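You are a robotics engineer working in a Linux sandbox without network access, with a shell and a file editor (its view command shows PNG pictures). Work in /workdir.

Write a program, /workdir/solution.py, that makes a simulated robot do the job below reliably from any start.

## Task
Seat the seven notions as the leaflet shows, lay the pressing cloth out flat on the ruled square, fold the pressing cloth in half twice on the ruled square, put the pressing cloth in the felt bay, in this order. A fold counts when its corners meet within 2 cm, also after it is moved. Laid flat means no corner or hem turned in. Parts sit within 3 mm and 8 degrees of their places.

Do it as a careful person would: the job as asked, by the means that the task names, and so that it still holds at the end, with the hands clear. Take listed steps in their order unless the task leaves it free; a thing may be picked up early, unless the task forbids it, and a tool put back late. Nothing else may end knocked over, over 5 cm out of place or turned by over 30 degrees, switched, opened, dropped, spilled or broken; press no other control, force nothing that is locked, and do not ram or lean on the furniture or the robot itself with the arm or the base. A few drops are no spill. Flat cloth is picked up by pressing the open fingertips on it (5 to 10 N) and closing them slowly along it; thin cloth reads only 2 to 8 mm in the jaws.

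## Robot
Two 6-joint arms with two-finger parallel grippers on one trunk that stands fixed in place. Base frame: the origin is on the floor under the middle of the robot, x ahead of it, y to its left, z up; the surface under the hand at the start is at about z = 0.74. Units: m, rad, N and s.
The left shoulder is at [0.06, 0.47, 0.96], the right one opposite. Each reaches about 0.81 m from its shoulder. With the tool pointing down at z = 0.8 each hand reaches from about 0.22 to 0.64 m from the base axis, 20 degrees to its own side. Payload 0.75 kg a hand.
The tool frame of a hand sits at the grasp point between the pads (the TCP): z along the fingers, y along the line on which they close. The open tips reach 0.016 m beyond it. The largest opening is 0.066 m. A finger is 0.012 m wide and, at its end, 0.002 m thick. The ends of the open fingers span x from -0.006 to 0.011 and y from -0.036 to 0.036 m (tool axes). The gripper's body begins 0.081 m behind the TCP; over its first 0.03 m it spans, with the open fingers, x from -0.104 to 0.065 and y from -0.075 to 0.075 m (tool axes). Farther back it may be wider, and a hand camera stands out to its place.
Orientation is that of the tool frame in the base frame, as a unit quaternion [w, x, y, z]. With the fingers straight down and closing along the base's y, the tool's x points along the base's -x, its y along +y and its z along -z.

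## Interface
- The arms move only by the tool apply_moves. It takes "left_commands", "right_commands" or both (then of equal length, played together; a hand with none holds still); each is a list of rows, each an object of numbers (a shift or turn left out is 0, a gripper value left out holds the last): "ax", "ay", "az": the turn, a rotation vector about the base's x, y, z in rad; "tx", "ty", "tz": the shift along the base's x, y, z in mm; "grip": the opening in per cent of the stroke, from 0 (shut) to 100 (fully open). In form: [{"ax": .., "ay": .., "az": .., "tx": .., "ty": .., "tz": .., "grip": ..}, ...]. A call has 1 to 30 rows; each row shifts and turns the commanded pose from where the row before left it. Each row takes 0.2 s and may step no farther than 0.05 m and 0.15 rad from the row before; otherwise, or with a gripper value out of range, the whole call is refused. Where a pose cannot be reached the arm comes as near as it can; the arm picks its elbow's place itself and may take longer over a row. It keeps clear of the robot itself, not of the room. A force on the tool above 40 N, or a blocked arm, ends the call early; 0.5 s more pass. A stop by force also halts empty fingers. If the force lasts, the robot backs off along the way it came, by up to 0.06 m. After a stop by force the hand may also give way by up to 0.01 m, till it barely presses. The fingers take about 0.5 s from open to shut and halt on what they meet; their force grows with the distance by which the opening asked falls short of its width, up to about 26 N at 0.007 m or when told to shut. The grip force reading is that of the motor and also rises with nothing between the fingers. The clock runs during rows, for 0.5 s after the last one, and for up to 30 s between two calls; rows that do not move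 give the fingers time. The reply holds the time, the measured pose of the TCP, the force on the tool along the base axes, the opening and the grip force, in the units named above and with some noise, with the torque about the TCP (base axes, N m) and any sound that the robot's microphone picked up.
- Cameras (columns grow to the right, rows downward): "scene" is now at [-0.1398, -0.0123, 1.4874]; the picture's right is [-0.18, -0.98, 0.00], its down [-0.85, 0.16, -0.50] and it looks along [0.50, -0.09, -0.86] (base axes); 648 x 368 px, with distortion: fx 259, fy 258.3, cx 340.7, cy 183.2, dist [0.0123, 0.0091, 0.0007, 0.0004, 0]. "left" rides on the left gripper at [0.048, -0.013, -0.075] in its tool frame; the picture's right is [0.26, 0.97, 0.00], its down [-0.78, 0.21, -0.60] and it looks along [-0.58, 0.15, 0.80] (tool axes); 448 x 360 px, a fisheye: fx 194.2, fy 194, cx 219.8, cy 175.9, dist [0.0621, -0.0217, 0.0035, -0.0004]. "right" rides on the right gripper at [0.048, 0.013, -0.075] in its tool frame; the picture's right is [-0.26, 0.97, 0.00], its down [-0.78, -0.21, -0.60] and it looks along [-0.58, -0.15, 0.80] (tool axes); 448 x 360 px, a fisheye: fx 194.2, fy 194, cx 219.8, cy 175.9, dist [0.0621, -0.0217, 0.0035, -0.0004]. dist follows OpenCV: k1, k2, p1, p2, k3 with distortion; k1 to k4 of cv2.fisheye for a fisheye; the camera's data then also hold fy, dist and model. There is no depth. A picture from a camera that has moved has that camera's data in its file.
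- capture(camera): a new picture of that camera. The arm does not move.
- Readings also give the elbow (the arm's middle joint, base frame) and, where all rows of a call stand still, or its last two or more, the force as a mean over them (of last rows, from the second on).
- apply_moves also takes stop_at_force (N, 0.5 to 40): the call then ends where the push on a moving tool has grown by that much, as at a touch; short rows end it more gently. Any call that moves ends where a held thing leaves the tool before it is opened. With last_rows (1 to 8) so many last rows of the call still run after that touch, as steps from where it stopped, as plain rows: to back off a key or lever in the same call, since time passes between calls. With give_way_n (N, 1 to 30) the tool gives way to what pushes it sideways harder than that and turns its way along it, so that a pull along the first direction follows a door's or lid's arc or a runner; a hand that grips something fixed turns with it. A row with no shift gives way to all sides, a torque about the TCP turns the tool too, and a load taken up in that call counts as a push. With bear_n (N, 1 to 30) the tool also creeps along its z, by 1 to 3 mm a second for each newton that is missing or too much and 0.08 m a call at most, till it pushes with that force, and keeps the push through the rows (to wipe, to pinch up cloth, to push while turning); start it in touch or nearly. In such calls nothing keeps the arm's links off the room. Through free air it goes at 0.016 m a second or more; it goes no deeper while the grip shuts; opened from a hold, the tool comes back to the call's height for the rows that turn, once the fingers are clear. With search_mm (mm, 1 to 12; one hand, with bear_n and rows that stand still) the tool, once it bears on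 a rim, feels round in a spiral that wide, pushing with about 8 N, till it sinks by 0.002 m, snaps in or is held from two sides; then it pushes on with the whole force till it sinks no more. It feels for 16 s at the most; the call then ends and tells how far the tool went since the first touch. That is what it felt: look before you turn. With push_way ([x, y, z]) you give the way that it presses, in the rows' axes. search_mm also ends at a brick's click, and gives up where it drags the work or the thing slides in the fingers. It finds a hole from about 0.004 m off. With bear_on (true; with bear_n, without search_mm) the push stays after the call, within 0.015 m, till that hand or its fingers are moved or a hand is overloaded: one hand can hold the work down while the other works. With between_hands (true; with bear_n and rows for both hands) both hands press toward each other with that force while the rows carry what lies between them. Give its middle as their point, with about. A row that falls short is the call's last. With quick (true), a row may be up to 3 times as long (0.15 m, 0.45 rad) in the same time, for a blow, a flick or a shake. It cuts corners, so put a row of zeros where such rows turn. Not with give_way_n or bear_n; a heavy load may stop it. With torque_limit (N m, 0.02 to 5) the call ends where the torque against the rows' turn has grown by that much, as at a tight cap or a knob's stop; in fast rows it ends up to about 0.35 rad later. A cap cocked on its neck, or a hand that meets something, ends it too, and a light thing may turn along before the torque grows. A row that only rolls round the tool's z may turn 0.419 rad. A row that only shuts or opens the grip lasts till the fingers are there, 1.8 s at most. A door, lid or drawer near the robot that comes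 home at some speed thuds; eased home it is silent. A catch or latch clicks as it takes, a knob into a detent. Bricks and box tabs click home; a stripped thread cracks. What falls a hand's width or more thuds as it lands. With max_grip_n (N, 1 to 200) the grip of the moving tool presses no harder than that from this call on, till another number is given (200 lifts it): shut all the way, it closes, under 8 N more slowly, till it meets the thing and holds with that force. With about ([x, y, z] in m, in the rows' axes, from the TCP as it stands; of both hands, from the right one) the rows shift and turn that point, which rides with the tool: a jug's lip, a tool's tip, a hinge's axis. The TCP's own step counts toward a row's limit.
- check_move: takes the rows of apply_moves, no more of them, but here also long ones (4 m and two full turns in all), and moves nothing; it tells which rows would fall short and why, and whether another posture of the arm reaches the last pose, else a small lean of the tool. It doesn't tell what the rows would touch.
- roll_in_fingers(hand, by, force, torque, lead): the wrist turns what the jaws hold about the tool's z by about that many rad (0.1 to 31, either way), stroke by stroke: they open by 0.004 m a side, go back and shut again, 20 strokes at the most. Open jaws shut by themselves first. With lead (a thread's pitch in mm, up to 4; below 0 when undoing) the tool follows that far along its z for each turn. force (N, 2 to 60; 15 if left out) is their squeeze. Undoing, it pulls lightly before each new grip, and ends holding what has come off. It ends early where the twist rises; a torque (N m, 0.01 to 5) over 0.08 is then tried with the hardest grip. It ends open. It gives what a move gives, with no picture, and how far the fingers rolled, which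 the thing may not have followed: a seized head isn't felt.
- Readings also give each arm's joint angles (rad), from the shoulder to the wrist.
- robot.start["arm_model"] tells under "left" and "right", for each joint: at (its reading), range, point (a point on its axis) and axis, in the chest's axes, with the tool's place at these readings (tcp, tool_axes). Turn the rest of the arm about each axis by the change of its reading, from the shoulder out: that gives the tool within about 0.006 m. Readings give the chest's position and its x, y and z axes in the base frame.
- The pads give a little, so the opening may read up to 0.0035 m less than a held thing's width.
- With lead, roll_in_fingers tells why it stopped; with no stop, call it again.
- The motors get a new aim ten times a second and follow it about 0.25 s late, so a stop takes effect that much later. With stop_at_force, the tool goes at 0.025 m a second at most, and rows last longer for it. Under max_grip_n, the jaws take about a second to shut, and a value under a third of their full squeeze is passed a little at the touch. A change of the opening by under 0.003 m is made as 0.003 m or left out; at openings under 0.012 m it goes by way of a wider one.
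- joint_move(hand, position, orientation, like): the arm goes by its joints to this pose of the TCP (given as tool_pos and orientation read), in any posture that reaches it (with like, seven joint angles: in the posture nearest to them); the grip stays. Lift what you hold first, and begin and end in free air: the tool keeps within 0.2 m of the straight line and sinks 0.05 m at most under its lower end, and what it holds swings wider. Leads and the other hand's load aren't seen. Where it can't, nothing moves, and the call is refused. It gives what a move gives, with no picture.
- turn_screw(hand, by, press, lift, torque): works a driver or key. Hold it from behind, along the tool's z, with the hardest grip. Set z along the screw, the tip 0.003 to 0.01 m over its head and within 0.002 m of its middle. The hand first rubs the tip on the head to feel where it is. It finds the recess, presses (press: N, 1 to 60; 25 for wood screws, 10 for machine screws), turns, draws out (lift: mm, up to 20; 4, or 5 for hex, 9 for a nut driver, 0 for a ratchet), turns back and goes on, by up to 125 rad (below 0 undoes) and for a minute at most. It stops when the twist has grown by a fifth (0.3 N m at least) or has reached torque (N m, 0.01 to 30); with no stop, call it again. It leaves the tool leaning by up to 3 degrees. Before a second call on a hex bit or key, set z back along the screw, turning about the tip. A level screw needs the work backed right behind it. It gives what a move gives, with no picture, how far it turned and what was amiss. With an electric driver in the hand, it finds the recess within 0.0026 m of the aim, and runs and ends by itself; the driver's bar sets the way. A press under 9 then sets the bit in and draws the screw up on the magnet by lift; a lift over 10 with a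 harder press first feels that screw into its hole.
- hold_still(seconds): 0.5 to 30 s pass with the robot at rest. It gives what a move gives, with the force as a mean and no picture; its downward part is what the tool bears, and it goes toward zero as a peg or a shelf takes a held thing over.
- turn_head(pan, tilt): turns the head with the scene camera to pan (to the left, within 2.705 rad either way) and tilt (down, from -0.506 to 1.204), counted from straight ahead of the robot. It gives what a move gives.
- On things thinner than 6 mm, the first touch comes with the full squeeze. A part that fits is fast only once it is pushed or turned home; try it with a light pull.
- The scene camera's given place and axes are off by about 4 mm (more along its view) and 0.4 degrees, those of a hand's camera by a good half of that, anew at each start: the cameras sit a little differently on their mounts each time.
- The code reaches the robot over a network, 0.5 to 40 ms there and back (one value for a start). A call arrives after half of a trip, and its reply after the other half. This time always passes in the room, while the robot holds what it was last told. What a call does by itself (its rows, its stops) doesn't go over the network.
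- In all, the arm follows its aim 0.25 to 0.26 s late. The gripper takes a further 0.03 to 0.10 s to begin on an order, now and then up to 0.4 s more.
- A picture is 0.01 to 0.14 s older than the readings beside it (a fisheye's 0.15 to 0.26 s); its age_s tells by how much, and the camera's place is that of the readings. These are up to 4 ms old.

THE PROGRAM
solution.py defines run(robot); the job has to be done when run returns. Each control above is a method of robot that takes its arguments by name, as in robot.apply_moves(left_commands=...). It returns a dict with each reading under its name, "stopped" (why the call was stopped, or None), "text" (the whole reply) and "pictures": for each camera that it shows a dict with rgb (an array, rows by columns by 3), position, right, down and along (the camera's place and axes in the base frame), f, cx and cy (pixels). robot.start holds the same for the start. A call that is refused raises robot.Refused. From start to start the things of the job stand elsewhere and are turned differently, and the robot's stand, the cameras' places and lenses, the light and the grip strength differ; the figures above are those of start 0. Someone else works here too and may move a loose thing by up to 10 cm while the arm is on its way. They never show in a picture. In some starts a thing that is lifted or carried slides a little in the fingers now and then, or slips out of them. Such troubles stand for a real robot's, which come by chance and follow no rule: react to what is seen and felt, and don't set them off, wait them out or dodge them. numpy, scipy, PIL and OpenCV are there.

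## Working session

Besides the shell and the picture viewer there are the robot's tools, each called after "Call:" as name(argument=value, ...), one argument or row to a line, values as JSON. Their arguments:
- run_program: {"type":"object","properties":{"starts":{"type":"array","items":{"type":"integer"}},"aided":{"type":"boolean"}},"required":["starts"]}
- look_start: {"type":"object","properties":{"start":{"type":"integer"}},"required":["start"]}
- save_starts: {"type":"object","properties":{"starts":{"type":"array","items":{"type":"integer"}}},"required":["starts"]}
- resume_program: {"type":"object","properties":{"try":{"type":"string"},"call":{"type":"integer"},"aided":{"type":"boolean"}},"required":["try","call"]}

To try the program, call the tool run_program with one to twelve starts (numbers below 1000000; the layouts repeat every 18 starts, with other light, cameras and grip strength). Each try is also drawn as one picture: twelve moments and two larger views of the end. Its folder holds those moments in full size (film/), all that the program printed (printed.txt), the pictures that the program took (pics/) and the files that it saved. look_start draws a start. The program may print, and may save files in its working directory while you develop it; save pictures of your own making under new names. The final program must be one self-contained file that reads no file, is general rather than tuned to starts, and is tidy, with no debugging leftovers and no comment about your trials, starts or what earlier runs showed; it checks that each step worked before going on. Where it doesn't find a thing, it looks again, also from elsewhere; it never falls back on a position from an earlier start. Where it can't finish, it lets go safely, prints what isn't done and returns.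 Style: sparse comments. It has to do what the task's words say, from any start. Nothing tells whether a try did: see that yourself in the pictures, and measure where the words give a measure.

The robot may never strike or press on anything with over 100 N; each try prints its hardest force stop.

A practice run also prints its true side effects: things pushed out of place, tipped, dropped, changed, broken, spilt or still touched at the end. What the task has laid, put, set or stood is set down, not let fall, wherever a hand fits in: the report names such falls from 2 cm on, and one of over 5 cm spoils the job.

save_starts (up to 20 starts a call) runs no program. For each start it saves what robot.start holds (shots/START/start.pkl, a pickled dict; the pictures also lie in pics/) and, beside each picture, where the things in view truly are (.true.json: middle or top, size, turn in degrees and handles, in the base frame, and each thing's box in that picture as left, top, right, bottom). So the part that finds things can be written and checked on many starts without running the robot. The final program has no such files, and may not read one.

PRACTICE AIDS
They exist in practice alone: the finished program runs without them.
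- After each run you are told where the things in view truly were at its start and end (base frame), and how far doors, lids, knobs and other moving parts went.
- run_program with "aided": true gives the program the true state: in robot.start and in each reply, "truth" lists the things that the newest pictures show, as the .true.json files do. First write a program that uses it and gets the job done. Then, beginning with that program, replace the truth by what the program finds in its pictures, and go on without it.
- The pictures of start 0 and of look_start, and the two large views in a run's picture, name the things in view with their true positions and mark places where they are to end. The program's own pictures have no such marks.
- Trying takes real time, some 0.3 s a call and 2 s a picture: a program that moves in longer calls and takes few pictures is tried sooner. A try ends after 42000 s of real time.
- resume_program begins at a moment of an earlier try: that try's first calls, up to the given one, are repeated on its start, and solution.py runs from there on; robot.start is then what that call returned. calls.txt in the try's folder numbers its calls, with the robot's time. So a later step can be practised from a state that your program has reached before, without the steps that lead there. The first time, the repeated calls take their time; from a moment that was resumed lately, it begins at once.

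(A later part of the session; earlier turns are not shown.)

```bash
cd /workdir && cat src/f_notion_sight.py; cat st2.py
```

```text
def darkness(r, g, b):
    return -np.log(r + g + b + 30) / 0.9


def glint(r, g, b):
    return np.log(np.minimum(g, b) + 10) / 0.35


def yellow(r, g, b):
    return (np.minimum(1.15 * r, g) - b - 0.5 * np.maximum(r - g, 0)) / (g + 10) / 0.2


def teal(r, g, b):
    return (np.minimum(g, b) - r) / (g + 10) / 0.5


def rose(r, g, b):
    return np.maximum(r + np.minimum(b, 2 * r - b) - 2 * g - 3 * np.maximum(g - b, 0), 0) / (r + g + 20) / 0.15


class Notion:
    """A round thing made of parts from the top down; its cue marks one ring of radii against another at some height."""

    def __init__(self, name, parts, cue, strict, rings, seat, entry, grip, thread=None):
        self.name, self.parts, self.cue, self.strict, self.thread = name, parts, cue, strict, thread
        self.level, self.rings = rings[0] / 1e3, np.array(rings[1:]) / 1e3
        self.seat, self.entry = np.r_[TRAY_MARKS[seat][0], 0], entry / 1e3
        self.tips, self.waist = np.array(grip) / 1e3
        self.ringed = TRAY_MARKS[seat][1].radius > parts[-1].radius and not thread
        self.radius, self.height = max(part.radius for part in parts), max(part.height for part in parts)
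        self.points = np.concatenate([part.points[::4] for part in parts])
        self.pose = self.hold = self.tab = None
        self.seated, self.missed_at = False, []

    def solid(self):
        return Solid(self.pose, [-self.radius] * 2 + [0], [self.radius] * 2 + [self.height], self.radius)

    def outline(self, view, pose):
        curves, covers = [], []
        for part in self.parts[::1 if pose.local(view.pose.p)[2] > self.height / 2 else -1]:
            points, along = part.outline(pose, view.pose.p, 0.002)
            uv = view.project(points).astype(np.float32)
            free = np.array([all(cv2.pointPolygonTest(cover, tuple(map(float, p)), True) < -2 for cover in covers) for p in uv])
            curves.append((points[free], along[free], np.full(free.sum(), part.dark)))
            covers.append(uv)
        return joined(curves)

    def fit(self, view, clear, pose, spread, spans, above=-1.0):
        """Fits its outline; share is the part of it that lies on edges, among the part that is shown and not burnt out."""
        curve = self.outline(view, pose)
        points, along, dark = (part[pose.local(curve[0])[:, 2] > above] for part in curve)
        middle = pose * flat_pose(0, 0, 0, self.height / 2)
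        fit = fit_outline(view, (points, along), middle, edges(view, clear, dark), spread, spans, 0.06)
        uv = view.project(fit.change(points))
        shown = sample(clear, uv) > 0.5
        near = np.abs(fit.miss) < 0.5 + 0.0004 * view.focal[0] / length(middle.p - view.pose.p)
        burnt = (sample(view.rgb, uv) > 0.96 * view.rgb.max((0, 1)))[:, :2].all(-1) & ~near
        fit.pose, fit.shown = fit.change * pose, shown.mean()
        fit.share = near.sum() / max((shown & ~burnt).sum(), 0.7 * shown.sum(), 1)
        return fit

    def response(self, view, plan):
        """How much each place of the plan looks like its foot, and whether that can be told."""
        uv = view.project(plan.points + UP * self.level)
        cue = sample(self.cue(*np.moveaxis(blur(view.rgb, 0.6), -1, 0)).astype(np.float32), uv)
        half = int(self.rings.max() / plan.cell) + 1
        radius = length(np.moveaxis(np.indices((2 * half + 1,) * 2) - half, 0, -1)) * plan.cell
        inner, outer = (((radius >= a) & (radius <= b)).astype(np.float32) for a, b in self.rings)
        seen = (cv2.filter2D(sample(view.clear, uv), -1, outer / outer.sum()) > 0.99) & (length(plan.points - view.pose.p) < 0.35)
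        rough = np.sqrt(np.maximum(cv2.filter2D(cue * cue, -1, outer / outer.sum()) - cv2.filter2D(cue, -1, outer / outer.sum()) ** 2, 0))
        return np.tanh(cv2.filter2D(cue, -1, inner / inner.sum() - outer / outer.sum()) - self.strict * rough) * seen, seen

    def in_sight(self, view):
        return length(view.pose.p - self.pose.p) < 0.3 and sample(view.clear, view.project(self.pose(self.points))).min() > 0.5


class Pincushion(Notion):
    def fit(self, view, clear, pose, spread, spans, above=-1.0):
        """Its outline hardly shows a tilt, but its ring of pins does."""
        fit = super().fit(view, clear, pose, [*spread[:3], 0, 0, 0], spans, 0.0145)
        if max(spread[3:]) > 0.01:
            redness = np.clip((view.rgb[..., 0] + 5) / (view.rgb[..., 1] + 10), 0, 1)
            pins = blur(cv2.morphologyEx(redness, cv2.MORPH_TOPHAT, disc(5)), 1.0)
            middle, ring = flat_pose(0, 0, 0, 0.022), circle([0, 0, 0.038], 0.0095, 60)[0]
            tilts = lattice(*(np.radians(np.arange(-30, 31, 2)) if free > 0.01 else [0] for free in spread[3:]))
            fit.pose = max((fit.pose * middle * Pose(np.zeros(3), turn(tilt)) * middle.inverse() for tilt in tilts),
                           key=lambda tilted: sample(pins, view.project(tilted(ring))).mean())
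        return fit


def thread_colour(views, foot):
    """The colour of the thread on a reel at this place, from the view that shows most of its side."""
    best = (0.42, None)
    for view in views:
        way = view.pose.p - foot
        slant = length(way[:2]) / way[2]
        if best[0] < slant < 1.3 and length(way) < 0.4:
            uv = view.project(foot + 0.0148 * heading(bearing(way) + np.linspace(-0.6, 0.6, 5)) + UP * (0.021 - 0.002 / slant))
            r, g, b = np.median(sample(view.rgb, uv), 0)
            if sample(view.clear, uv).min() > 0.5 and g < 90:
                best = (slant, "red" if r > 2.2 * g else "blue" if b > 1.12 * g + 1 else "black")
    return best[1]


def tab_bearing(view, pose):
    """Which way the tape measure's white tab points; None if it doesn't stand out."""
    angles = np.radians(np.arange(0, 360, 2.0))
    white = glint(*np.moveaxis(view.rgb, -1, 0)).astype(np.float32)
    near, far = (np.mean([sample(white, view.project(pose(r * heading(angles) + UP * 0.016))) for r in radii], 0)
                 for radii in ((0.0232, 0.024, 0.0248), (0.028, 0.03)))
    tab, beside, beyond = (ndimage.uniform_filter1d(ring, size, mode="wrap") for ring, size in ((near, 9), (near, 27), (far, 9)))
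    rating = ndimage.gaussian_filter1d(np.minimum(1.5 * (tab - beside), tab - beyond + 0.3), 1.5, mode="wrap")
    return bearing(pose.R @ heading(angles[np.argmax(rating)])) if rating.max() > 0.3 else None


def the_notions():
    """In the leaflet's order."""
    reel = [Turned((3.5, 38.7), dark=True), Turned((16.2, 36.9), (16.2, 39.5), (15.2, 40)),
            Turned((14.8, 4), (14.8, 37), dark=True), Turned((15.2, 0), (16.2, 0.5), (16.2, 3))]
    thimble = [Turned((5.9, 23)), Turned((10.2, 0), (10.2, 2.5), (8.4, 19))]
    tape = [Turned((7.2, 22)), Turned((21.9, 0), (22.5, 3), (22.5, 18.5), (20, 22))]
    cushion = [Turned((17.5, 15), (19.1, 22), (17.5, 30), (12, 35), (5, 38)), Turned((18, 0), (18, 14), dark=True)]
    pen = [Turned((8, 45), (8, 47), (7.4, 54), (3.1, 64)), Turned((7.5, 0), (7.5, 44))]
    return [Notion(colour + " reel", reel, darkness, 2.0, (40, (0, 2.5), (6, 12)), seat, 28, (13, 30), colour)
            for seat, colour in enumerate(("blue", "red", "black"))] + [
        Notion("thimble", thimble, glint, 0.0, (22, (0, 4), (7.5, 10)), 3, 14, (10, 14)),
        Notion("tape measure", tape, yellow, 0.5, (20, (17, 22), (25, 32)), 4, 8, (12, 16)),
        Pincushion("pincushion", cushion, teal, 0.5, (27, (0, 16), (22, 28)), 5, 8, (13, 22)),
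        Notion("chalk pen", pen, rose, 0.0, (51, (0, 5), (11, 16)), 6, 22, (30, 41))]


def sightings(notion, views, plan, count=5):
    """Upright poses at which these views show such a thing, each after its rating, the best first."""
    responses, seen = map(np.array, zip(*(notion.response(view, plan) for view in views)))
    responses = np.sort(np.where(seen, ndimage.maximum_filter(responses, (1, 3, 3)), -9), 0)[::-1][:3]
    weights = (responses > -9) * np.array([0.6, 0.3, 0.1])[:len(responses), None, None]
    mean = blur((responses * weights).sum(0) / (weights.sum(0) + 0.1), 1)
    peaks = np.argwhere((mean == ndimage.maximum_filter(mean, int(0.02 / plan.cell))) & (mean > 0.2))
    found = []
    for index in sorted(map(tuple, peaks), key=lambda index: -mean[index])[:count]:
        fits = [notion.fit(view, view.clear, Pose(plan.points[index], np.eye(3)), [0.003, 0.003, 0.001, 0, 0, 0], [4, 2, 2])
                for view in views if length(plan.points[index] - view.pose.p) < 0.35]
        fits = sorted((fit for fit in fits if fit.shown > 0.7), key=lambda fit: -fit.share)[:3]
        share = np.mean([fit.share for fit in fits]) if fits else 0
        if share > 0.48 and mean[index] * share ** 2 > 0.12:
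            found.append((mean[index] * share ** 2, Pose(np.median([fit.pose.p for fit in fits], 0), np.eye(3))))
    return sorted(found, key=lambda item: -item[0])
from dev import *
# st2.py RUN[,RUN..] cols px : last scene picture of each run
ims=[]; px=int(sys.argv[3])
for r in sys.argv[1].split(','):
    r,*k=r.split(':')
    V=[v for v in views(r) if not v.fisheye]
    for v in [V[int(i)] for i in (k[0].split('+') if k else [-1])]:
        plan=Plan(v.mat.p[0]+np.array([-0.2,0.2]),v.mat.p[1]+np.array([-0.21,0.19]),0.4/px,TABLE+0.003)
        im=np.ascontiguousarray(np.clip(plan.draw(v)*0.9,0,255).astype(np.uint8))
        if 'pressing cloth' in v.truth:
            C=np.array(v.truth['pressing cloth']['own_corners'])+v.mat.p-v.truth['ruled square']['top']
            for k,c in enumerate(plan.index(C)): cv2.circle(im,tuple(int(x) for x in c.round()),3,[(255,0,0),(255,160,0)][k%2],1)
        ims.append(label(np.ascontiguousarray(im[::-1,::-1]),f'{r[-3:]} {v.call}'))
show('a',montage(ims,int(sys.argv[2]),1.0))
```

```bash
cd /workdir && cat dev.py tr3.py; ls runs/202_start148 | head; python3 - <<'E'
from dev import *
for s in (62,148,149):
    V=views(f'202_start{s}')
    print(s,len(V))
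    out=[];last=None
    for v in V:
        if v.tag==last: out[-1][2]+=1
        else: out.append([v.call,v.tag,1])
        last=v.tag
    print([(a,b.replace('clear_look<','').replace('look_at_tray','lat'),c) for a,b,c in out if a>{62:380,148:200,149:400}[s]][:45])
E
```

```text
import glob, pickle, json, sys
def source(parts=None):
    return "\n\n".join(open(f).read() for f in sorted(glob.glob('/workdir/src/*.py')) if parts is None or f.split('/')[-1][0] in parts)
exec(compile(source(),'merged','exec'))
open('/workdir/view/merged.py','w').write(source())
from mont import montage
np.set_printoptions(precision=4,suppress=True,linewidth=170)
def loadpic(f):
    p=json.load(open(f[:-4]+'.json')); p['rgb']=cv2.imread(f)[:,:,::-1].copy(); return p
def show(f,rgb): cv2.imwrite('/workdir/view/'+f+'.png',np.ascontiguousarray(np.clip(rgb,0,255).astype(np.uint8)[:,:,::-1]))
def truth(s):
    t={}
    for c in ['scene','left','right']:
        for th in json.load(open(f'/workdir/shots/{s}/pics/000_{c}.true.json'))['things']: t[th['name']]=th
    return t
def shot(s): return pickle.load(open(f'/workdir/shots/{s}/start.pkl','rb'))
def qR(q): return Rotation.from_quat([q[1],q[2],q[3],q[0]]).as_matrix()
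def big(rgb,S): return cv2.resize(np.clip(rgb,0,255).astype(np.uint8),None,fx=S,fy=S,interpolation=cv2.INTER_CUBIC)
def dots(im,uv,S,col=(255,0,0),r=1):
    for u in np.reshape(uv,(-1,2)):
        if np.all(abs(u)<5000): cv2.circle(im,tuple((((u+0.5)*S-0.5)*16).astype(int)),int(r*16),col,-1,cv2.LINE_AA,4)
def views(run):
    L,S=pickle.load(open((glob.glob(f'/workdir/runs/{run}/log.pkl')+glob.glob(f'/workdir/runs/{run}*/log.pkl'))[0],'rb')); out=[]
    for d in L:
        v=View.__new__(View); v.opening=OPENING; v.rgb=cv2.imdecode(np.frombuffer(d['jpg'],np.uint8),1).astype(np.float32)/d.get('scale',1); v.pose=Pose(d['p'],d['R'])
        for k in d:
            if k not in ('p','R','jpg'): setattr(v,k,d[k])
        if 'mount' in d: v.mount=Pose(*d['mount'])
        v.mat=Pose(*d['mat']) if d.get('mat') else Pose(*S[max(S)]['mat']) if S else None
        out.append(v)
    return out
def topview(v,xs,ys,cell,z=TABLE): return Plan(xs,ys,cell,z).draw(v)[::-1,::-1].copy()
def label(im,t):
    im=np.ascontiguousarray(np.clip(im,0,255).astype(np.uint8)); cv2.putText(im,str(t),(3,14),0,0.45,(255,255,0),1); return im
def upright(v): return v.rgb[::-1,::-1] if v.fisheye else v.rgb
def zoom(v,c,half=0.04,n=240):
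    z=unit(c-v.pose.p); x=unit(np.cross(z,UP)); y=np.cross(z,x)
    g=np.linspace(-half,half,n); pts=c+g[None,:,None]*x+g[:,None,None]*y
    return np.clip(cv2.remap(v.rgb,v.project(pts).astype(np.float32),None,cv2.INTER_CUBIC),0,255).astype(np.uint8), pts
def tpos(v,n,key='centre'): return np.array(v.truth[n][key])+v.mat.p-v.truth['ruled square']['top']
NAMES=['blue cotton reel','red cotton reel','black cotton reel','tailors thimble','round tape measure','little pincushion','chalk pen']
from dev import *
ims=[]; S=float(sys.argv[4])
for r in sys.argv[1].split(','):
    for v in views(r):
        if re.search(sys.argv[2],v.tag):
            im=cv2.resize(upright(v)[0:360,44:404],None,fx=S,fy=S,interpolation=cv2.INTER_CUBIC) if v.fisheye else zoom(v,tpos(v,'pressing cloth'),0.2,round(360*S))[0]
            ims.append(label(im,f'{r[:3]}/{r[9:]} {v.call} {v.tag}'))
show('a',montage(ims,int(sys.argv[3]),1.0))
calls.txt
film
film.png
log.pkl
log.txt
pics
printed.txt
solution.py
62 106
[(384, 'R approach', 2), (396, 'R pick_up', 1), (401, 'R lat', 4), (419, 'L approach', 2), (431, 'L pick_up', 1), (434, 'L stand_at_relay', 1), (446, 'R approach', 2), (459, 'R pick_up', 1), (463, 'R lat', 4), (482, 'L find_notions', 9), (518, 'R find_notions', 8)]
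148 130
[(206, 'R approach', 2), (218, 'R pick_up', 1), (222, 'R lat', 5), (247, 'L approach', 2), (258, 'L pick_up', 1), (262, 'L stand_at_relay', 1), (273, 'R approach', 1), (276, 'R lat', 1), (280, 'R find_notions', 5), (297, 'R approach', 1), (301, 'R lat', 1), (305, 'R find_notions', 5), (324, 'R approach', 1), (327, 'R lat', 1), (331, 'R find_notions', 8), (362, 'L find_notions', 2), (370, 'L approach', 1), (375, 'L find_notions', 2), (382, 'L approach', 1), (386, 'L find_notions', 8), (416, 'L approach', 1), (420, 'L find_notions', 8), (449, 'L approach', 1), (453, 'L find_notions', 9), (491, 'R find_notions', 1), (494, 'R approach', 2), (504, 'R lat', 1), (508, 'R find_notions', 8), (537, 'L find_notions', 9), (570, 'L approach', 1)]
149 140
[(403, 'R approach', 3), (420, 'R pick_up', 1), (425, 'R lat', 4), (442, 'L approach', 2), (454, 'L pick_up', 1), (458, 'L stand_at_relay', 1), (469, 'R approach', 2), (481, 'R pick_up', 1), (485, 'R lat', 5), (506, 'L approach', 2), (518, 'L pick_up', 1), (524, 'L stand_at_relay', 1), (536, 'R approach', 2), (549, 'R pick_up', 1), (554, 'R lat', 23), (638, 'R find_notions', 8), (669, 'L find_notions', 9)]
```

```bash
cd /workdir && cat > zn.py <<'E'
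from dev import *
# zn.py RUN name from to cols half : zoom on the true place of a notion
ims=[]
for v in views(sys.argv[1]):
    if int(sys.argv[3])<=v.call<=int(sys.argv[4]) and v.fisheye:
        n=[k for k in NAMES if sys.argv[2] in k][0]
        c=tpos(v,n); ims.append(label(zoom(v,c,float(sys.argv[6]),200)[0],f'{v.call} {v.tag[0]} {v.tag[13:22]}'))
        print(v.call,v.tag,v.truth[n]['centre'],v.sure)
show('a',montage(ims,int(sys.argv[5]),1.0))
E
python3 zn.py 202_start148 thimble 245 330 6 0.04
```

```text
247 L clear_look<approach [0.295, 0.111, 0.755] True
250 L clear_look<approach [0.295, 0.111, 0.755] True
258 L clear_look<pick_up [0.296, 0.105, 0.766] True
262 L clear_look<stand_at_relay [0.319, 0.004, 0.774] True
273 R clear_look<approach [0.33, -0.006, 0.749] True
276 R clear_look<look_at_tray [0.33, -0.006, 0.749] True
280 R clear_look<find_notions [0.33, -0.006, 0.749] True
283 R clear_look<find_notions [0.33, -0.006, 0.749] True
286 R clear_look<find_notions [0.33, -0.006, 0.749] True
290 R clear_look<find_notions [0.33, -0.006, 0.749] True
294 R clear_look<find_notions [0.33, -0.006, 0.749] True
297 R clear_look<approach [0.33, -0.006, 0.749] False
301 R clear_look<look_at_tray [0.33, -0.006, 0.749] True
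305 R clear_look<find_notions [0.33, -0.006, 0.749] True
309 R clear_look<find_notions [0.33, -0.006, 0.749] True
312 R clear_look<find_notions [0.33, -0.006, 0.749] True
315 R clear_look<find_notions [0.33, -0.006, 0.749] True
320 R clear_look<find_notions [0.33, -0.006, 0.749] True
324 R clear_look<approach [0.33, -0.006, 0.749] True
327 R clear_look<look_at_tray [0.33, -0.006, 0.749] True
```

View /workdir/view/a.png

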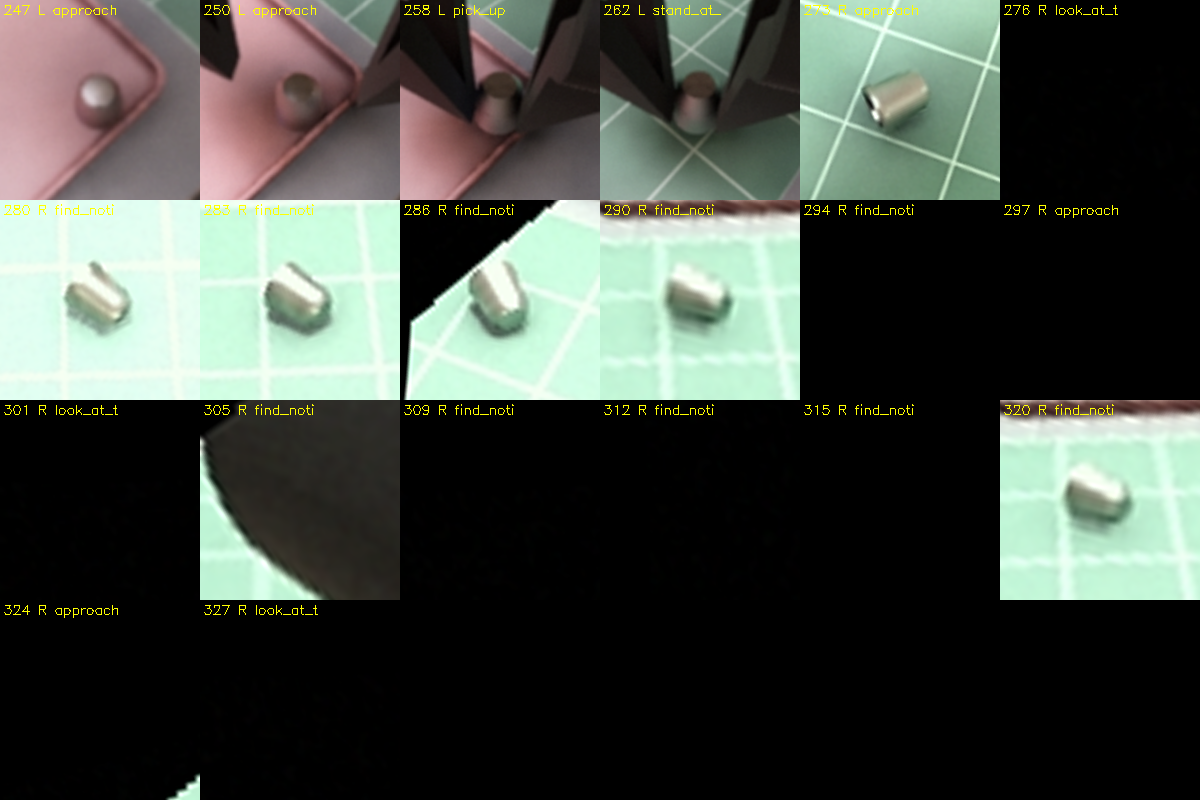

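```bash
cd /workdir && sed -n 250,272p runs/202_start148/calls.txt | cut -c1-330; python3 - <<'E'
from dev import *
for v in views('202_start148'):
    if v.call in (250,258,262,273):
        print(v.call,v.truth['tailors thimble'],v.opening)
        hand=v.pose*v.mount.inverse(); print(hand.p,hand([0,0,TIP]),yaw_and_lean(hand.R), hand.local(tpos(v,'tailors thimble')))
E
```

```text
250 355.7 s capture
251 358.1 s apply_moves
252 358.8 s apply_moves
253 359.6 s apply_moves
254 361.6 s apply_moves
255 362.6 s apply_moves
256 364.3 s apply_moves
257 365.3 s hold_still
258 365.4 s capture
259 368.4 s apply_moves
260 369.1 s apply_moves
261 370.2 s hold_still
262 370.2 s capture
263 372.3 s apply_moves
264 373.2 s apply_moves
265 374.2 s apply_moves
266 375.9 s apply_moves
267 377.1 s apply_moves
268 379.8 s apply_moves
269 384.4 s apply_moves
270 389.7 s apply_moves
271 390.6 s apply_moves
272 391.7 s hold_still
250 {'name': 'tailors thimble', 'centre': [0.295, 0.111, 0.755], 'size': [0.021, 0.02, 0.023], 'yaw': 57.0, 'tilt': 0, 'foot_top_z': [0.744, 0.767]} 0.0428
[0.2933 0.1182 0.7923] [0.2933 0.1182 0.7763] (np.float64(-0.9904381474674285), array([ 0.004 , -0.0042])) [-0.0012 -0.0008  0.0373]
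258 {'name': 'tailors thimble', 'centre': [0.296, 0.105, 0.766], 'size': [0.021, 0.02, 0.023], 'yaw': 54.0, 'tilt': 2, 'foot_top_z': [0.754, 0.778]} 0.0177
[0.2916 0.1156 0.7796] [0.2914 0.1157 0.7636] (np.float64(-0.9899860989212284), array([-0.0119,  0.0054])) [-0.0058 -0.0003  0.0135]
262 {'name': 'tailors thimble', 'centre': [0.319, 0.004, 0.774], 'size': [0.021, 0.02, 0.023], 'yaw': 49.0, 'tilt': 3, 'foot_top_z': [0.762, 0.787]} 0.0177
[0.3152 0.0152 0.7872] [0.3152 0.0151 0.7712] (np.float64(-1.0650390366743094), array([ 0.0031, -0.0069])) [-0.0058 -0.0008  0.0132]
273 {'name': 'tailors thimble', 'centre': [0.33, -0.006, 0.749], 'size': [0.021, 0.02, 0.023], 'yaw': 50.0, 'tilt': 93, 'foot_top_z': [0.739, 0.76]} 0.066
[0.3137 0.0184 0.8498] [0.3136 0.0184 0.8338] (np.float64(1.0926978261749316), array([-0.0004, -0.0012])) [ 0.0098 -0.0217  0.1008]
```

```bash
cd /workdir && cat > t_hold.py <<'E'
from dev import *
import os
from multiprocessing import Pool
def one(r):
    out=[]
    try: L,S=pickle.load(open(r+'/log.pkl','rb'))
    except Exception: return out
    last=None
    for d in L:
        if 'mount' not in d or not d.get('mat') or 'ruled square' not in d['truth']: continue
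        hand=Pose(d['p'],d['R'])*Pose(*d['mount']).inverse()
        P={n:hand.local(np.array(d['truth'][n]['centre'])+d['mat'][0]-d['truth']['ruled square']['top']) for n in NAMES if n in d['truth']}
        if not P: continue
        n=min(P,key=lambda n:length(P[n]))
        if d['tag'].endswith('<pick_up') and last and last[0]==n: out.append((os.path.basename(r),d['call'],d['tag'][0],n,1e3*last[1],1e3*P[n],d['truth'][n].get('tilt'),length(yaw_and_lean(hand.R)[1]),d['opening']))
        last=(n,P[n])
    return out
R=[r for r in sorted(glob.glob('runs/*_start*')) if int(r[5:8])>=140 and os.path.exists(r+'/log.pkl') and os.path.getsize(r+'/log.pkl')>2e7]
A=sum(Pool(6).map(one,R),[]); pickle.dump(A,open('holds.pkl','wb'))
for n in NAMES:
    B=[a for a in A if a[3]==n and a[7]<0.05]; X=np.array([[a[4][0],a[5][0],a[5][2],a[6]] for a in B])
    print(n,len(B),X.mean(0),X.std(0),(X[:,1]-X[:,0]).std())
    print('    ',[(a[0][:3]+'/'+a[0][9:],a[1],a[2],round(a[4][0],1).item(),round(a[5][0],1).item(),a[6]) for a in B if abs(a[5][0])>3.5 or a[6]>8])
E
python3 t_hold.py; python3 zn.py 202_start149 chalk 548 645 8 0.05
```

```text
blue cotton reel 108 [0.4564 0.6622 7.6151 0.4259] [1.3227 2.0841 2.022  0.4945] 2.27274472133916
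     [('140/7', 81, 'R', 0.8, -4.8, 0), ('177/41', 95, 'R', 0.3, -4.1, 1), ('177/43', 87, 'R', 0.4, 3.7, 1), ('177/49', 97, 'R', -0.4, -6.5, 1), ('194/56', 58, 'L', 0.1, 4.1, 1), ('194/60', 62, 'L', -2.0, -6.9, 0), ('194/62', 112, 'L', 2.1, 4.0, 0), ('194/65', 65, 'L', 2.3, 3.5, 1), ('202/144', 94, 'R', -1.3, 4.0, 0), ('202/146', 60, 'L', 0.4, -4.1, 1), ('202/148', 87, 'R', 1.7, -4.0, 0), ('202/65', 93, 'R', 1.1, 4.1, 0)]
red cotton reel 109 [0.3352 0.7024 7.4837 0.422 ] [1.5093 2.2371 1.5885 0.4939] 2.4160680403185113
     [('140/4', 153, 'R', 1.3, 4.6, 1), ('140/7', 155, 'R', 1.0, 3.7, 0), ('167/42', 127, 'L', 1.9, -3.6, 1), ('167/50', 123, 'L', 2.7, 3.8, 0), ('167/51', 123, 'L', 3.7, 5.0, 1), ('177/42', 126, 'L', 0.4, 3.5, 0), ('177/46', 147, 'R', 1.3, -3.6, 0), ('177/49', 130, 'L', 0.4, 5.5, 0), ('177/51', 126, 'L', 1.8, 7.6, 1), ('202/145', 129, 'L', 2.4, 4.3, 1), ('202/149', 225, 'R', 0.8, 3.5, 1), ('202/150', 123, 'L', -0.0, -4.6, 1), ('202/150', 150, 'R', 0.8, -3.9, 0)]
black cotton reel 108 [0.2504 0.7298 7.51   0.3981] [1.3526 2.1043 1.9666 0.5081] 2.331583426275566
     [('140/1', 216, 'R', 0.8, -4.0, 0), ('167/48', 226, 'R', 0.4, 5.2, 1), ('167/53', 211, 'L', 0.0, 4.2, 1), ('177/39', 216, 'R', 1.3, -4.4, 1), ('177/42', 221, 'R', -0.2, 3.8, 1), ('177/46', 191, 'L', -0.9, 5.3, 1), ('194/54', 183, 'L', 0.9, 3.5, 0), ('194/55', 219, 'R', -2.1, 5.3, 0), ('194/62', 268, 'R', 0.6, 4.9, 0), ('202/145', 190, 'L', 2.3, 5.0, 0)]
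tailors thimble 108 [-0.3023 -0.5919 13.3359  0.537 ] [1.3557 2.0641 1.554  0.8436] 2.2948153549747117
     [('140/4', 279, 'R', 2.3, -3.6, 1), ('167/38', 297, 'R', 0.9, -4.7, 0), ('167/40', 237, 'L', 0.9, -6.5, 3), ('167/45', 285, 'R', -1.8, -4.4, 1), ('177/39', 281, 'R', -0.4, -3.7, 0), ('177/45', 252, 'L', -3.2, -4.2, 0), ('177/45', 276, 'R', -0.6, -4.7, 1), ('177/50', 273, 'L', -0.3, -4.3, 0), ('194/57', 280, 'L', -4.3, -4.0, 2), ('202/146', 282, 'R', -0.3, -4.3, 1), ('202/147', 246, 'L', -1.7, 5.7, 0), ('202/148', 258, 'L', -1.2, -5.8, 2), ('202/66', 277, 'R', -1.6, -3.7, 0)]
round tape measure 105 [ 0.4346 -0.0058 16.3649  0.3238] [1.3389 1.6605 1.7613 0.4679] 1.7756182109861274
     [('167/39', 317, 'L', -0.2, -3.8, 0), ('177/39', 316, 'L', 1.3, -3.8, 0), ('194/56', 331, 'L', 4.2, 4.5, 0), ('202/66', 311, 'L', 0.1, -3.5, 1)]
little pincushion 105 [-0.5931 -0.4275  8.5126  0.2762] [1.3385 1.929  1.3102 0.4471] 2.0930077194514474
     [('140/16', 458, 'R', -2.5, -5.4, 1), ('167/38', 423, 'R', -0.8, -3.8, 0), ('167/39', 383, 'L', -1.2, -3.7, 0), ('167/42', 419, 'R', -1.4, -4.4, 0), ('167/48', 428, 'R', 0.2, -3.6, 1), ('194/63', 408, 'L', 0.2, -3.6, 0), ('202/149', 454, 'L', 1.7, 3.7, 0), ('202/151', 352, 'L', -2.8, -4.0, 0), ('202/65', 393, 'L', 1.4, 3.5, 1)]
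chalk pen 98 [ 0.4172  0.1743 12.5473  0.449 ] [1.4649 1.9844 1.8484 0.4974] 2.3567881607514543
     [('140/1', 441, 'L', 2.0, 4.5, 0), ('177/41', 485, 'R', 0.6, -3.9, 0), ('177/49', 453, 'L', -0.0, 3.6, 0), ('177/53', 465, 'L', 2.8, 4.5, 0), ('194/54', 458, 'R', 1.8, -3.9, 1), ('202/150', 461, 'R', 1.4, -4.6, 0), ('202/151', 415, 'L', -1.5, -3.8, 1)]
549 R clear_look<pick_up [0.309, 0.009, 0.782] True
554 R clear_look<look_at_tray [0.258, -0.498, 0.842] True
558 R clear_look<look_at_tray [0.258, -0.499, 0.812] False
561 R clear_look<look_at_tray [0.258, -0.498, 0.802] False
564 R clear_look<look_at_tray [0.257, -0.498, 0.809] False
568 R clear_look<look_at_tray [0.258, -0.498, 0.81] False
571 R clear_look<look_at_tray [0.259, -0.499, 0.801] False
574 R clear_look<look_at_tray [0.259, -0.499, 0.809] False
580 R clear_look<look_at_tray [0.259, -0.498, 0.811] False
583 R clear_look<look_at_tray [0.26, -0.498, 0.802] False
586 R clear_look<look_at_tray [0.259, -0.498, 0.808] False
593 R clear_look<look_at_tray [0.257, -0.5, 0.809] False
596 R clear_look<look_at_tray [0.258, -0.499, 0.804] False
599 R clear_look<look_at_tray [0.258, -0.5, 0.81] False
603 R clear_look<look_at_tray [0.26, -0.498, 0.812] False
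606 R clear_look<look_at_tray [0.259, -0.499, 0.812] False
609 R clear_look<look_at_tray [0.259, -0.499, 0.812] False
613 R clear_look<look_at_tray [0.259, -0.499, 0.812] False
616 R clear_look<look_at_tray [0.259, -0.498, 0.812] False
619 R clear_look<look_at_tray [0.259, -0.498, 0.812] False
622 R clear_look<look_at_tray [0.259, -0.498, 0.812] False
625 R clear_look<look_at_tray [0.259, -0.498, 0.812] False
629 R clear_look<look_at_tray [0.259, -0.498, 0.812] False
634 R clear_look<look_at_tray [0.259, -0.498, 0.815] False
638 R clear_look<find_notions [0.249, -0.509, 0.794] True
641 R clear_look<find_notions [0.249, -0.509, 0.794] True
644 R clear_look<find_notions [0.249, -0.509, 0.794] True
```

View /workdir/view/a.png

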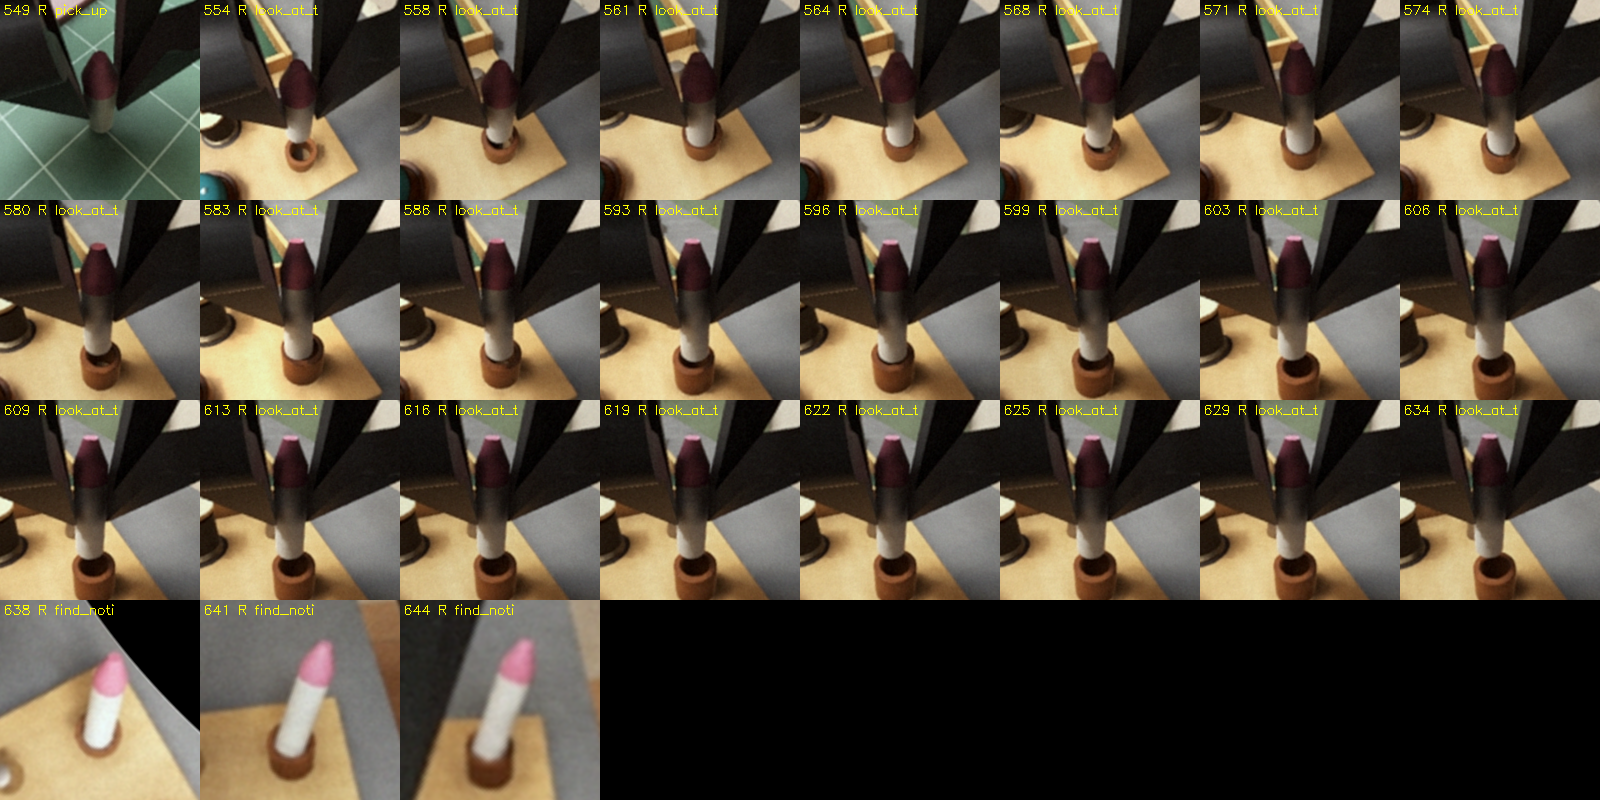

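```bash
cd /workdir && cat > t_pen.py <<'E'
from dev import *
N=the_notions(); n=N[6]
V=[v for v in views(sys.argv[1]) if int(sys.argv[2])<=v.call<=int(sys.argv[3])]
class A: width=0.015
ims=[]
for v in V:
    hand=v.pose*v.mount.inverse(); t=v.truth['chalk pen']; v.clear=in_clear(v); A.width=v.opening
    c=tpos(v,'chalk pen')
    if n.hold is None:
        n.hold=hand.inverse()*Pose(c-UP*0.032,turn(UP*yaw_and_lean(hand.R)[0])); n.hold.p[1]=0
    check_hold(A,n,v)
    T=v.truth['wooden fitting tray']; tr=flat_pose(*(tpos(v,'wooden fitting tray')[:2]),np.radians(T['yaw']+90),TABLE+BOARD)
    hidden=[n.pose(n.points)]+[(tr*Pose(k.seat,np.eye(3)))(k.points) for k in N[:6]]
    tray=see_tray(v,tr,hidden)
    if tray is None: print(v.call,'no tray'); continue
    print(v.call,'true mid off',(1e3*(c-tr(n.seat))).round(1),'tilt',t['tilt'],'| est mid',(1e3*(n.pose(UP*0.032)-tray(n.seat))).round(1),'foot',(1e3*(n.pose.p-tray(n.seat))).round(1),'axis',np.degrees(n.pose.R[:2,2]).round(1),'tray axis',np.degrees(tray.R[:2,2]).round(1),'yaw',np.degrees(yaw_and_lean(hand.R)[0]).round(),np.degrees(length(yaw_and_lean(hand.R)[1])).round(),(1e3*n.hold(UP*0.035)).round(1))
    S=5; im=big(v.rgb,S); dots(im,v.project(n.outline(v,n.pose)[0]),S); dots(im,v.project(tray(circle(n.seat+UP*0.022,0.009,40)[0])),S,(0,255,0))
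    u=(v.project(n.pose(UP*0.02))*S).astype(int); ims.append(label(im[max(u[1]-280,0):u[1]+320,u[0]-200:u[0]+200][::-1,::-1],v.call))
show('a',montage(ims[:8],4,1.0))
E
python3 t_pen.py 202_start149 549 600; grep -n "TRAY_MARKS" -A6 src/e_tray_sight.py | head -30
```

```text
549 no tray
554 true mid off [ 0.  2. 94.] tilt 1 | est mid [ 0.2  0.8 91.5] foot [-0.1  0.7 59.5] axis [0.5 0.1] tray axis [0.8 0.2] yaw -11.0 1.0 [-2.6 -0.7 11.3]
558 true mid off [ 0.  1. 64.] tilt 2 | est mid [ 0.  -0.8 61. ] foot [-0.6 -0.5 29. ] axis [ 1.  -0.5] tray axis [ 0.3 -0.6] yaw -11.0 1.0 [-2.9 -0.7 12.2]
561 true mid off [ 0.  2. 54.] tilt 4 | est mid [ 0.1  1.  52.7] foot [-2.3  1.4 20.8] axis [ 4.3 -0.9] tray axis [ 0.4 -0.6] yaw -10.0 3.0 [-2.5 -0.7 10.2]
564 true mid off [-1.  2. 61.] tilt 4 | est mid [-0.1  0.1 58.1] foot [-3.4  0.7 26.3] axis [ 5.9 -1. ] tray axis [ 0.4 -0.6] yaw -11.0 2.0 [-3.6 -0.9 11.4]
568 true mid off [ 0.  2. 62.] tilt 1 | est mid [ 0.4  0.2 59.9] foot [-0.4  0.4 27.9] axis [ 1.5 -0.4] tray axis [ 0.3 -0.7] yaw -11.0 7.0 [-3.2 -1.  11.5]
571 true mid off [ 1.  1. 53.] tilt 8 | est mid [ 2.1 -0.6 51.8] foot [-3.5  0.5 20.3] axis [ 9.9 -1.9] tray axis [ 0.3 -0.5] yaw -11.0 9.0 [-3.8 -0.7  9.8]
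574 true mid off [ 1.  1. 61.] tilt 9 | est mid [ 1.5 -1.2 59.2] foot [-4.4 -0.  27.8] axis [10.5 -2.1] tray axis [ 0.4 -0.6] yaw -11.0 8.0 [-3.9 -0.8 10.5]
580 true mid off [ 1.  2. 63.] tilt 2 | est mid [ 1.6  0.5 61.9] foot [ 1.5  0.6 29.9] axis [ 0.3 -0.1] tray axis [-0.2 -0.9] yaw -10.0 19.0 [-3.8 -0.7  9.9]
583 true mid off [ 2.  2. 54.] tilt 6 | est mid [ 1.2  1.7 53.4] foot [-0.2  2.3 21.4] axis [ 2.5 -1. ] tray axis [-0.2 -0.3] yaw -11.0 20.0 [-2.1 -0.3  7.6]
586 true mid off [ 1.  2. 60.] tilt 7 | est mid [-0.1  0.7 59.4] foot [-2.7  1.3 27.5] axis [ 4.7 -1.1] tray axis [-0.1 -0.4] yaw -11.0 20.0 [-2.6 -0.2  7.8]
593 no tray
596 no tray
599 no tray
70:TRAY_MARKS = [((-0.088, y), Turned((19, 0), (19, 0.2))) for y in (0.09, 0.03, -0.03)] + [
71-    ((-0.088, -0.09), Turned((6.2, 0), (6.2, 11))), ((-0.147, 0.08), Turned((27.8, 0), (27.8, 7))),
72-    ((-0.147, -0.005), Turned((24.1, 0), (24.1, 8))), ((-0.147, -0.085), Turned((12.9, 0), (12.9, 22.5)))]
73-TRAY_EDGE = np.array([[-0.052, 0.125, 0], [-0.18, 0.125, 0], [-0.18, -0.125, 0], [-0.052, -0.125, 0]])
74-TRAY_LINES = joined([segment(a, b, 20) for a, b in zip(TRAY_EDGE, TRAY_EDGE[1:])] + [circle([-0.147, -0.085, 0.022], 0.0088, 20)])
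75-BAY = np.array([0.065, 0.0, 0.0])
76-BAY_SIZE = np.array([0.216, 0.236])
--
92:        for centre, shape in TRAY_MARKS[:3]:
93-            board[length(local[..., :2] - centre) < shape.radius] = -2
94-        bay = (np.abs((local - BAY)[..., :2]) - BAY_SIZE / 2).max(-1)
95-        bay = np.where(bay < 0, 0.3, -0.3 * (bay < 0.03))
96-        rating = sum(cv2.filter2D(a.astype(np.float32), -1, k.astype(np.float32), borderType=0) for a, k in ((wood, board), (felt, bay)))
97-        _, top, _, place = cv2.minMaxLoc(rating)
98-        if top > best[0]:
--
106:    curve = joined([shape.outline(tray * flat_pose(*centre, 0, 0), view.pose.p) for centre, shape in TRAY_MARKS]
107-                   + [(tray(TRAY_LINES[0]), TRAY_LINES[1] @ tray.R.T)])
108-    fit = fit_outline(view, curve, tray * flat_pose(-0.11, 0, 0, 0), response, [0.01, 0.01, 0.003, 0.01, 0.01, 0.05], spans, 0.05)
109-    fit.pose = fit.change * tray
110-    shown = (sample(clear, view.project(fit.change(curve[0]))) > 0.5).sum()
111-    fit.near = (np.abs(fit.miss) < 0.6 + 0.0009 * view.focal[0] / length(curve[0] - view.pose.p)).sum()
112-    fit.sure, fit.shown = fit.near > max(40, 0.5 * shown), shown
```

View /workdir/view/a.png

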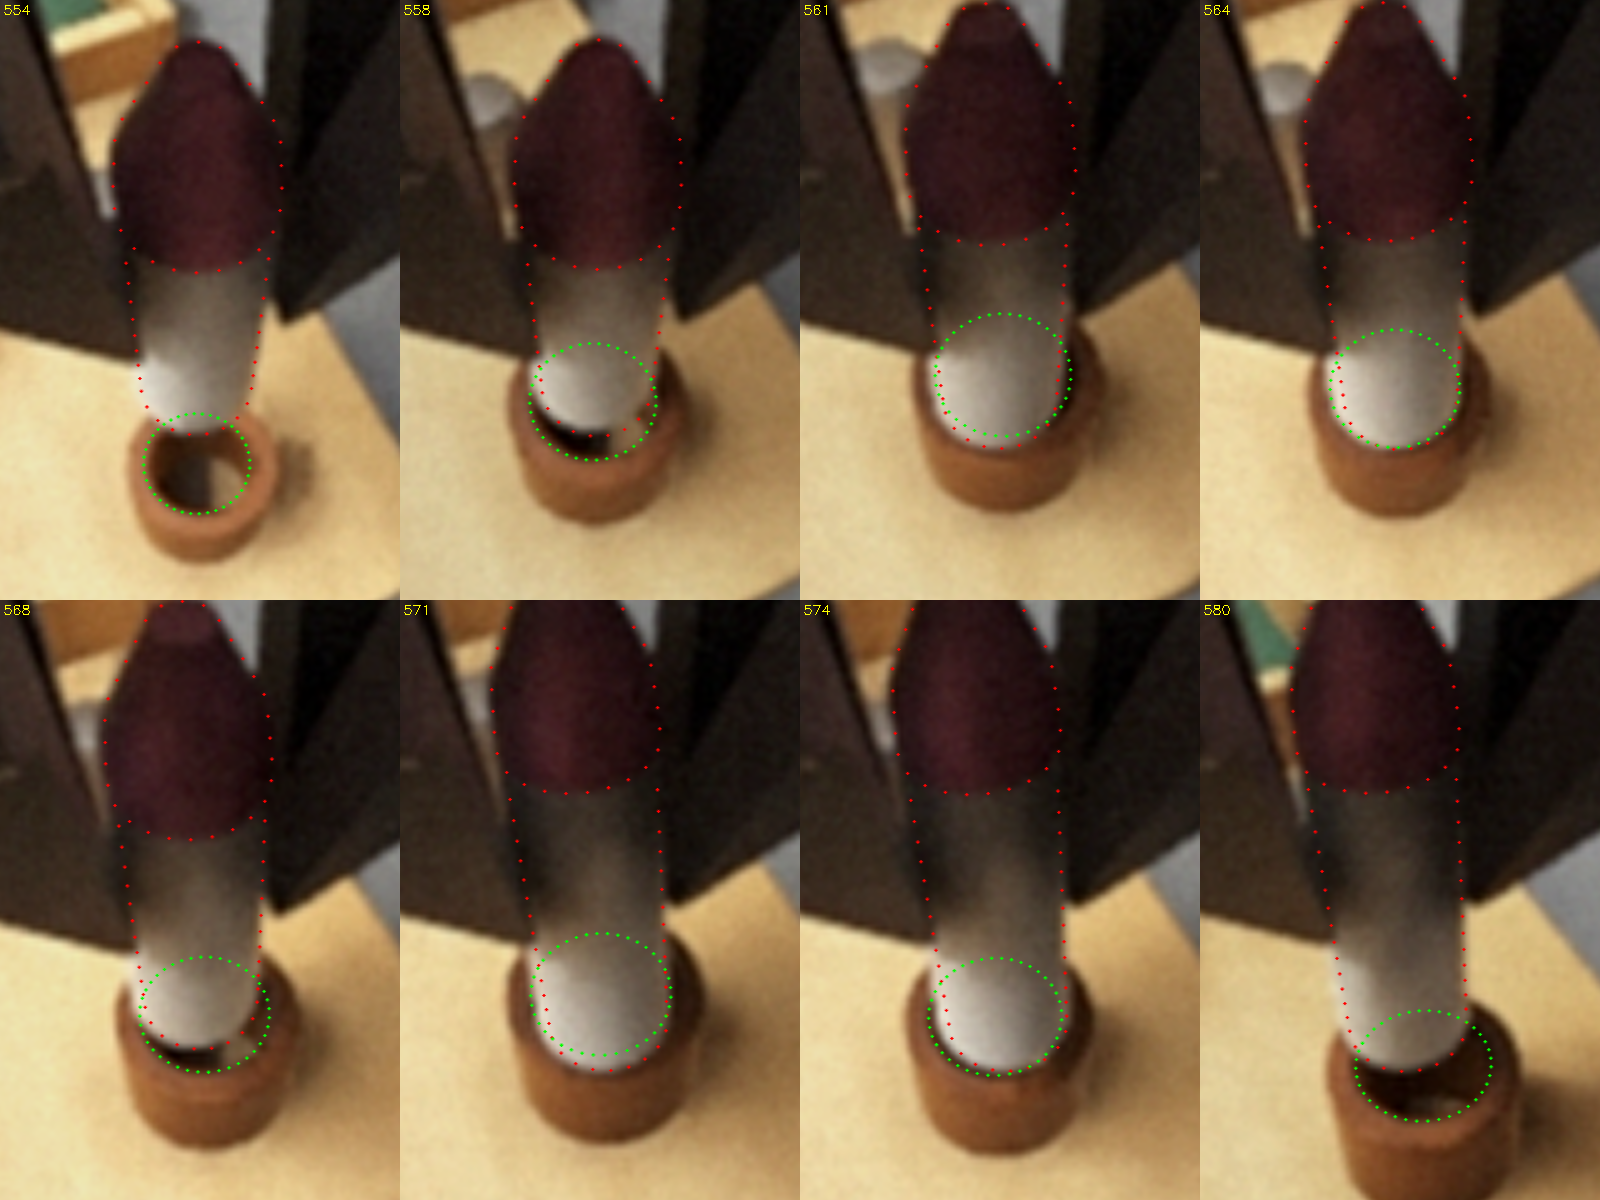

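```bash
cd /workdir && cat > t_find.py <<'E'
from dev import *
N=the_notions(); k=[i for i,x in enumerate(NAMES) if sys.argv[2] in x][0]; n=N[k]
V=[v for v in views(sys.argv[1]) if int(sys.argv[3])<=v.call<=int(sys.argv[4]) and v.fisheye and 'find_notions' in v.tag]
ims=[]
for v in V:
    v.clear=in_clear(v); t=v.truth[NAMES[k]]; c=at_height(tpos(v,NAMES[k]),t['foot_top_z'][0])
    plan=Plan(c[0]+np.array([-.04,.04]),c[1]+np.array([-.04,.04]),0.0015,TABLE+0.003)
    r,seen=n.response(v,plan); m=r.shape[0]//2
    if length(c-v.pose.p)>0.36 or sample(v.clear,v.project(c[None]))[0]<0.5: continue
    f=n.fit(v,v.clear,Pose(c,np.eye(3)),[0.003,0.003,0.001,0,0,0],[4,2,2])
    print(v.call,seen[m,m],r[m-3:m+4,m-3:m+4].max().round(2),round(f.shown,2),round(f.share,2),sample(v.rgb,v.project(c[None]+UP*n.level)).round(),v.sure)
    ims.append(label(zoom(v,c+UP*n.height/2,0.05,200)[0],v.call))
print([(round(r,2),p.p-c) for r,p in sightings(n,V,plan)])
show('a',montage(ims,6,1.0))
E
python3 t_find.py 202_start62 chalk 0 600
```

```text
36 False 0.0 0.78 0.87 [[234. 151. 179.]] True
39 False 0.0 0.8 0.78 [[234. 200. 226.]] True
46 False 0.0 0.52 0.93 [[240. 168. 199.]] True
49 True 0.65 1.0 0.84 [[240. 255. 265.]] True
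60 False -0.0 0.32 0.79 [[52. 41. 37.]] True
482 False 0.0 0.76 0.74 [[235. 158. 186.]] True
485 False 0.0 0.78 0.76 [[237. 219. 243.]] True
492 False 0.0 0.46 0.88 [[229. 170. 197.]] True
495 True 0.63 1.0 1.0 [[239. 253. 263.]] True
508 False -0.0 0.29 0.71 [[59. 47. 42.]] True
[]
```

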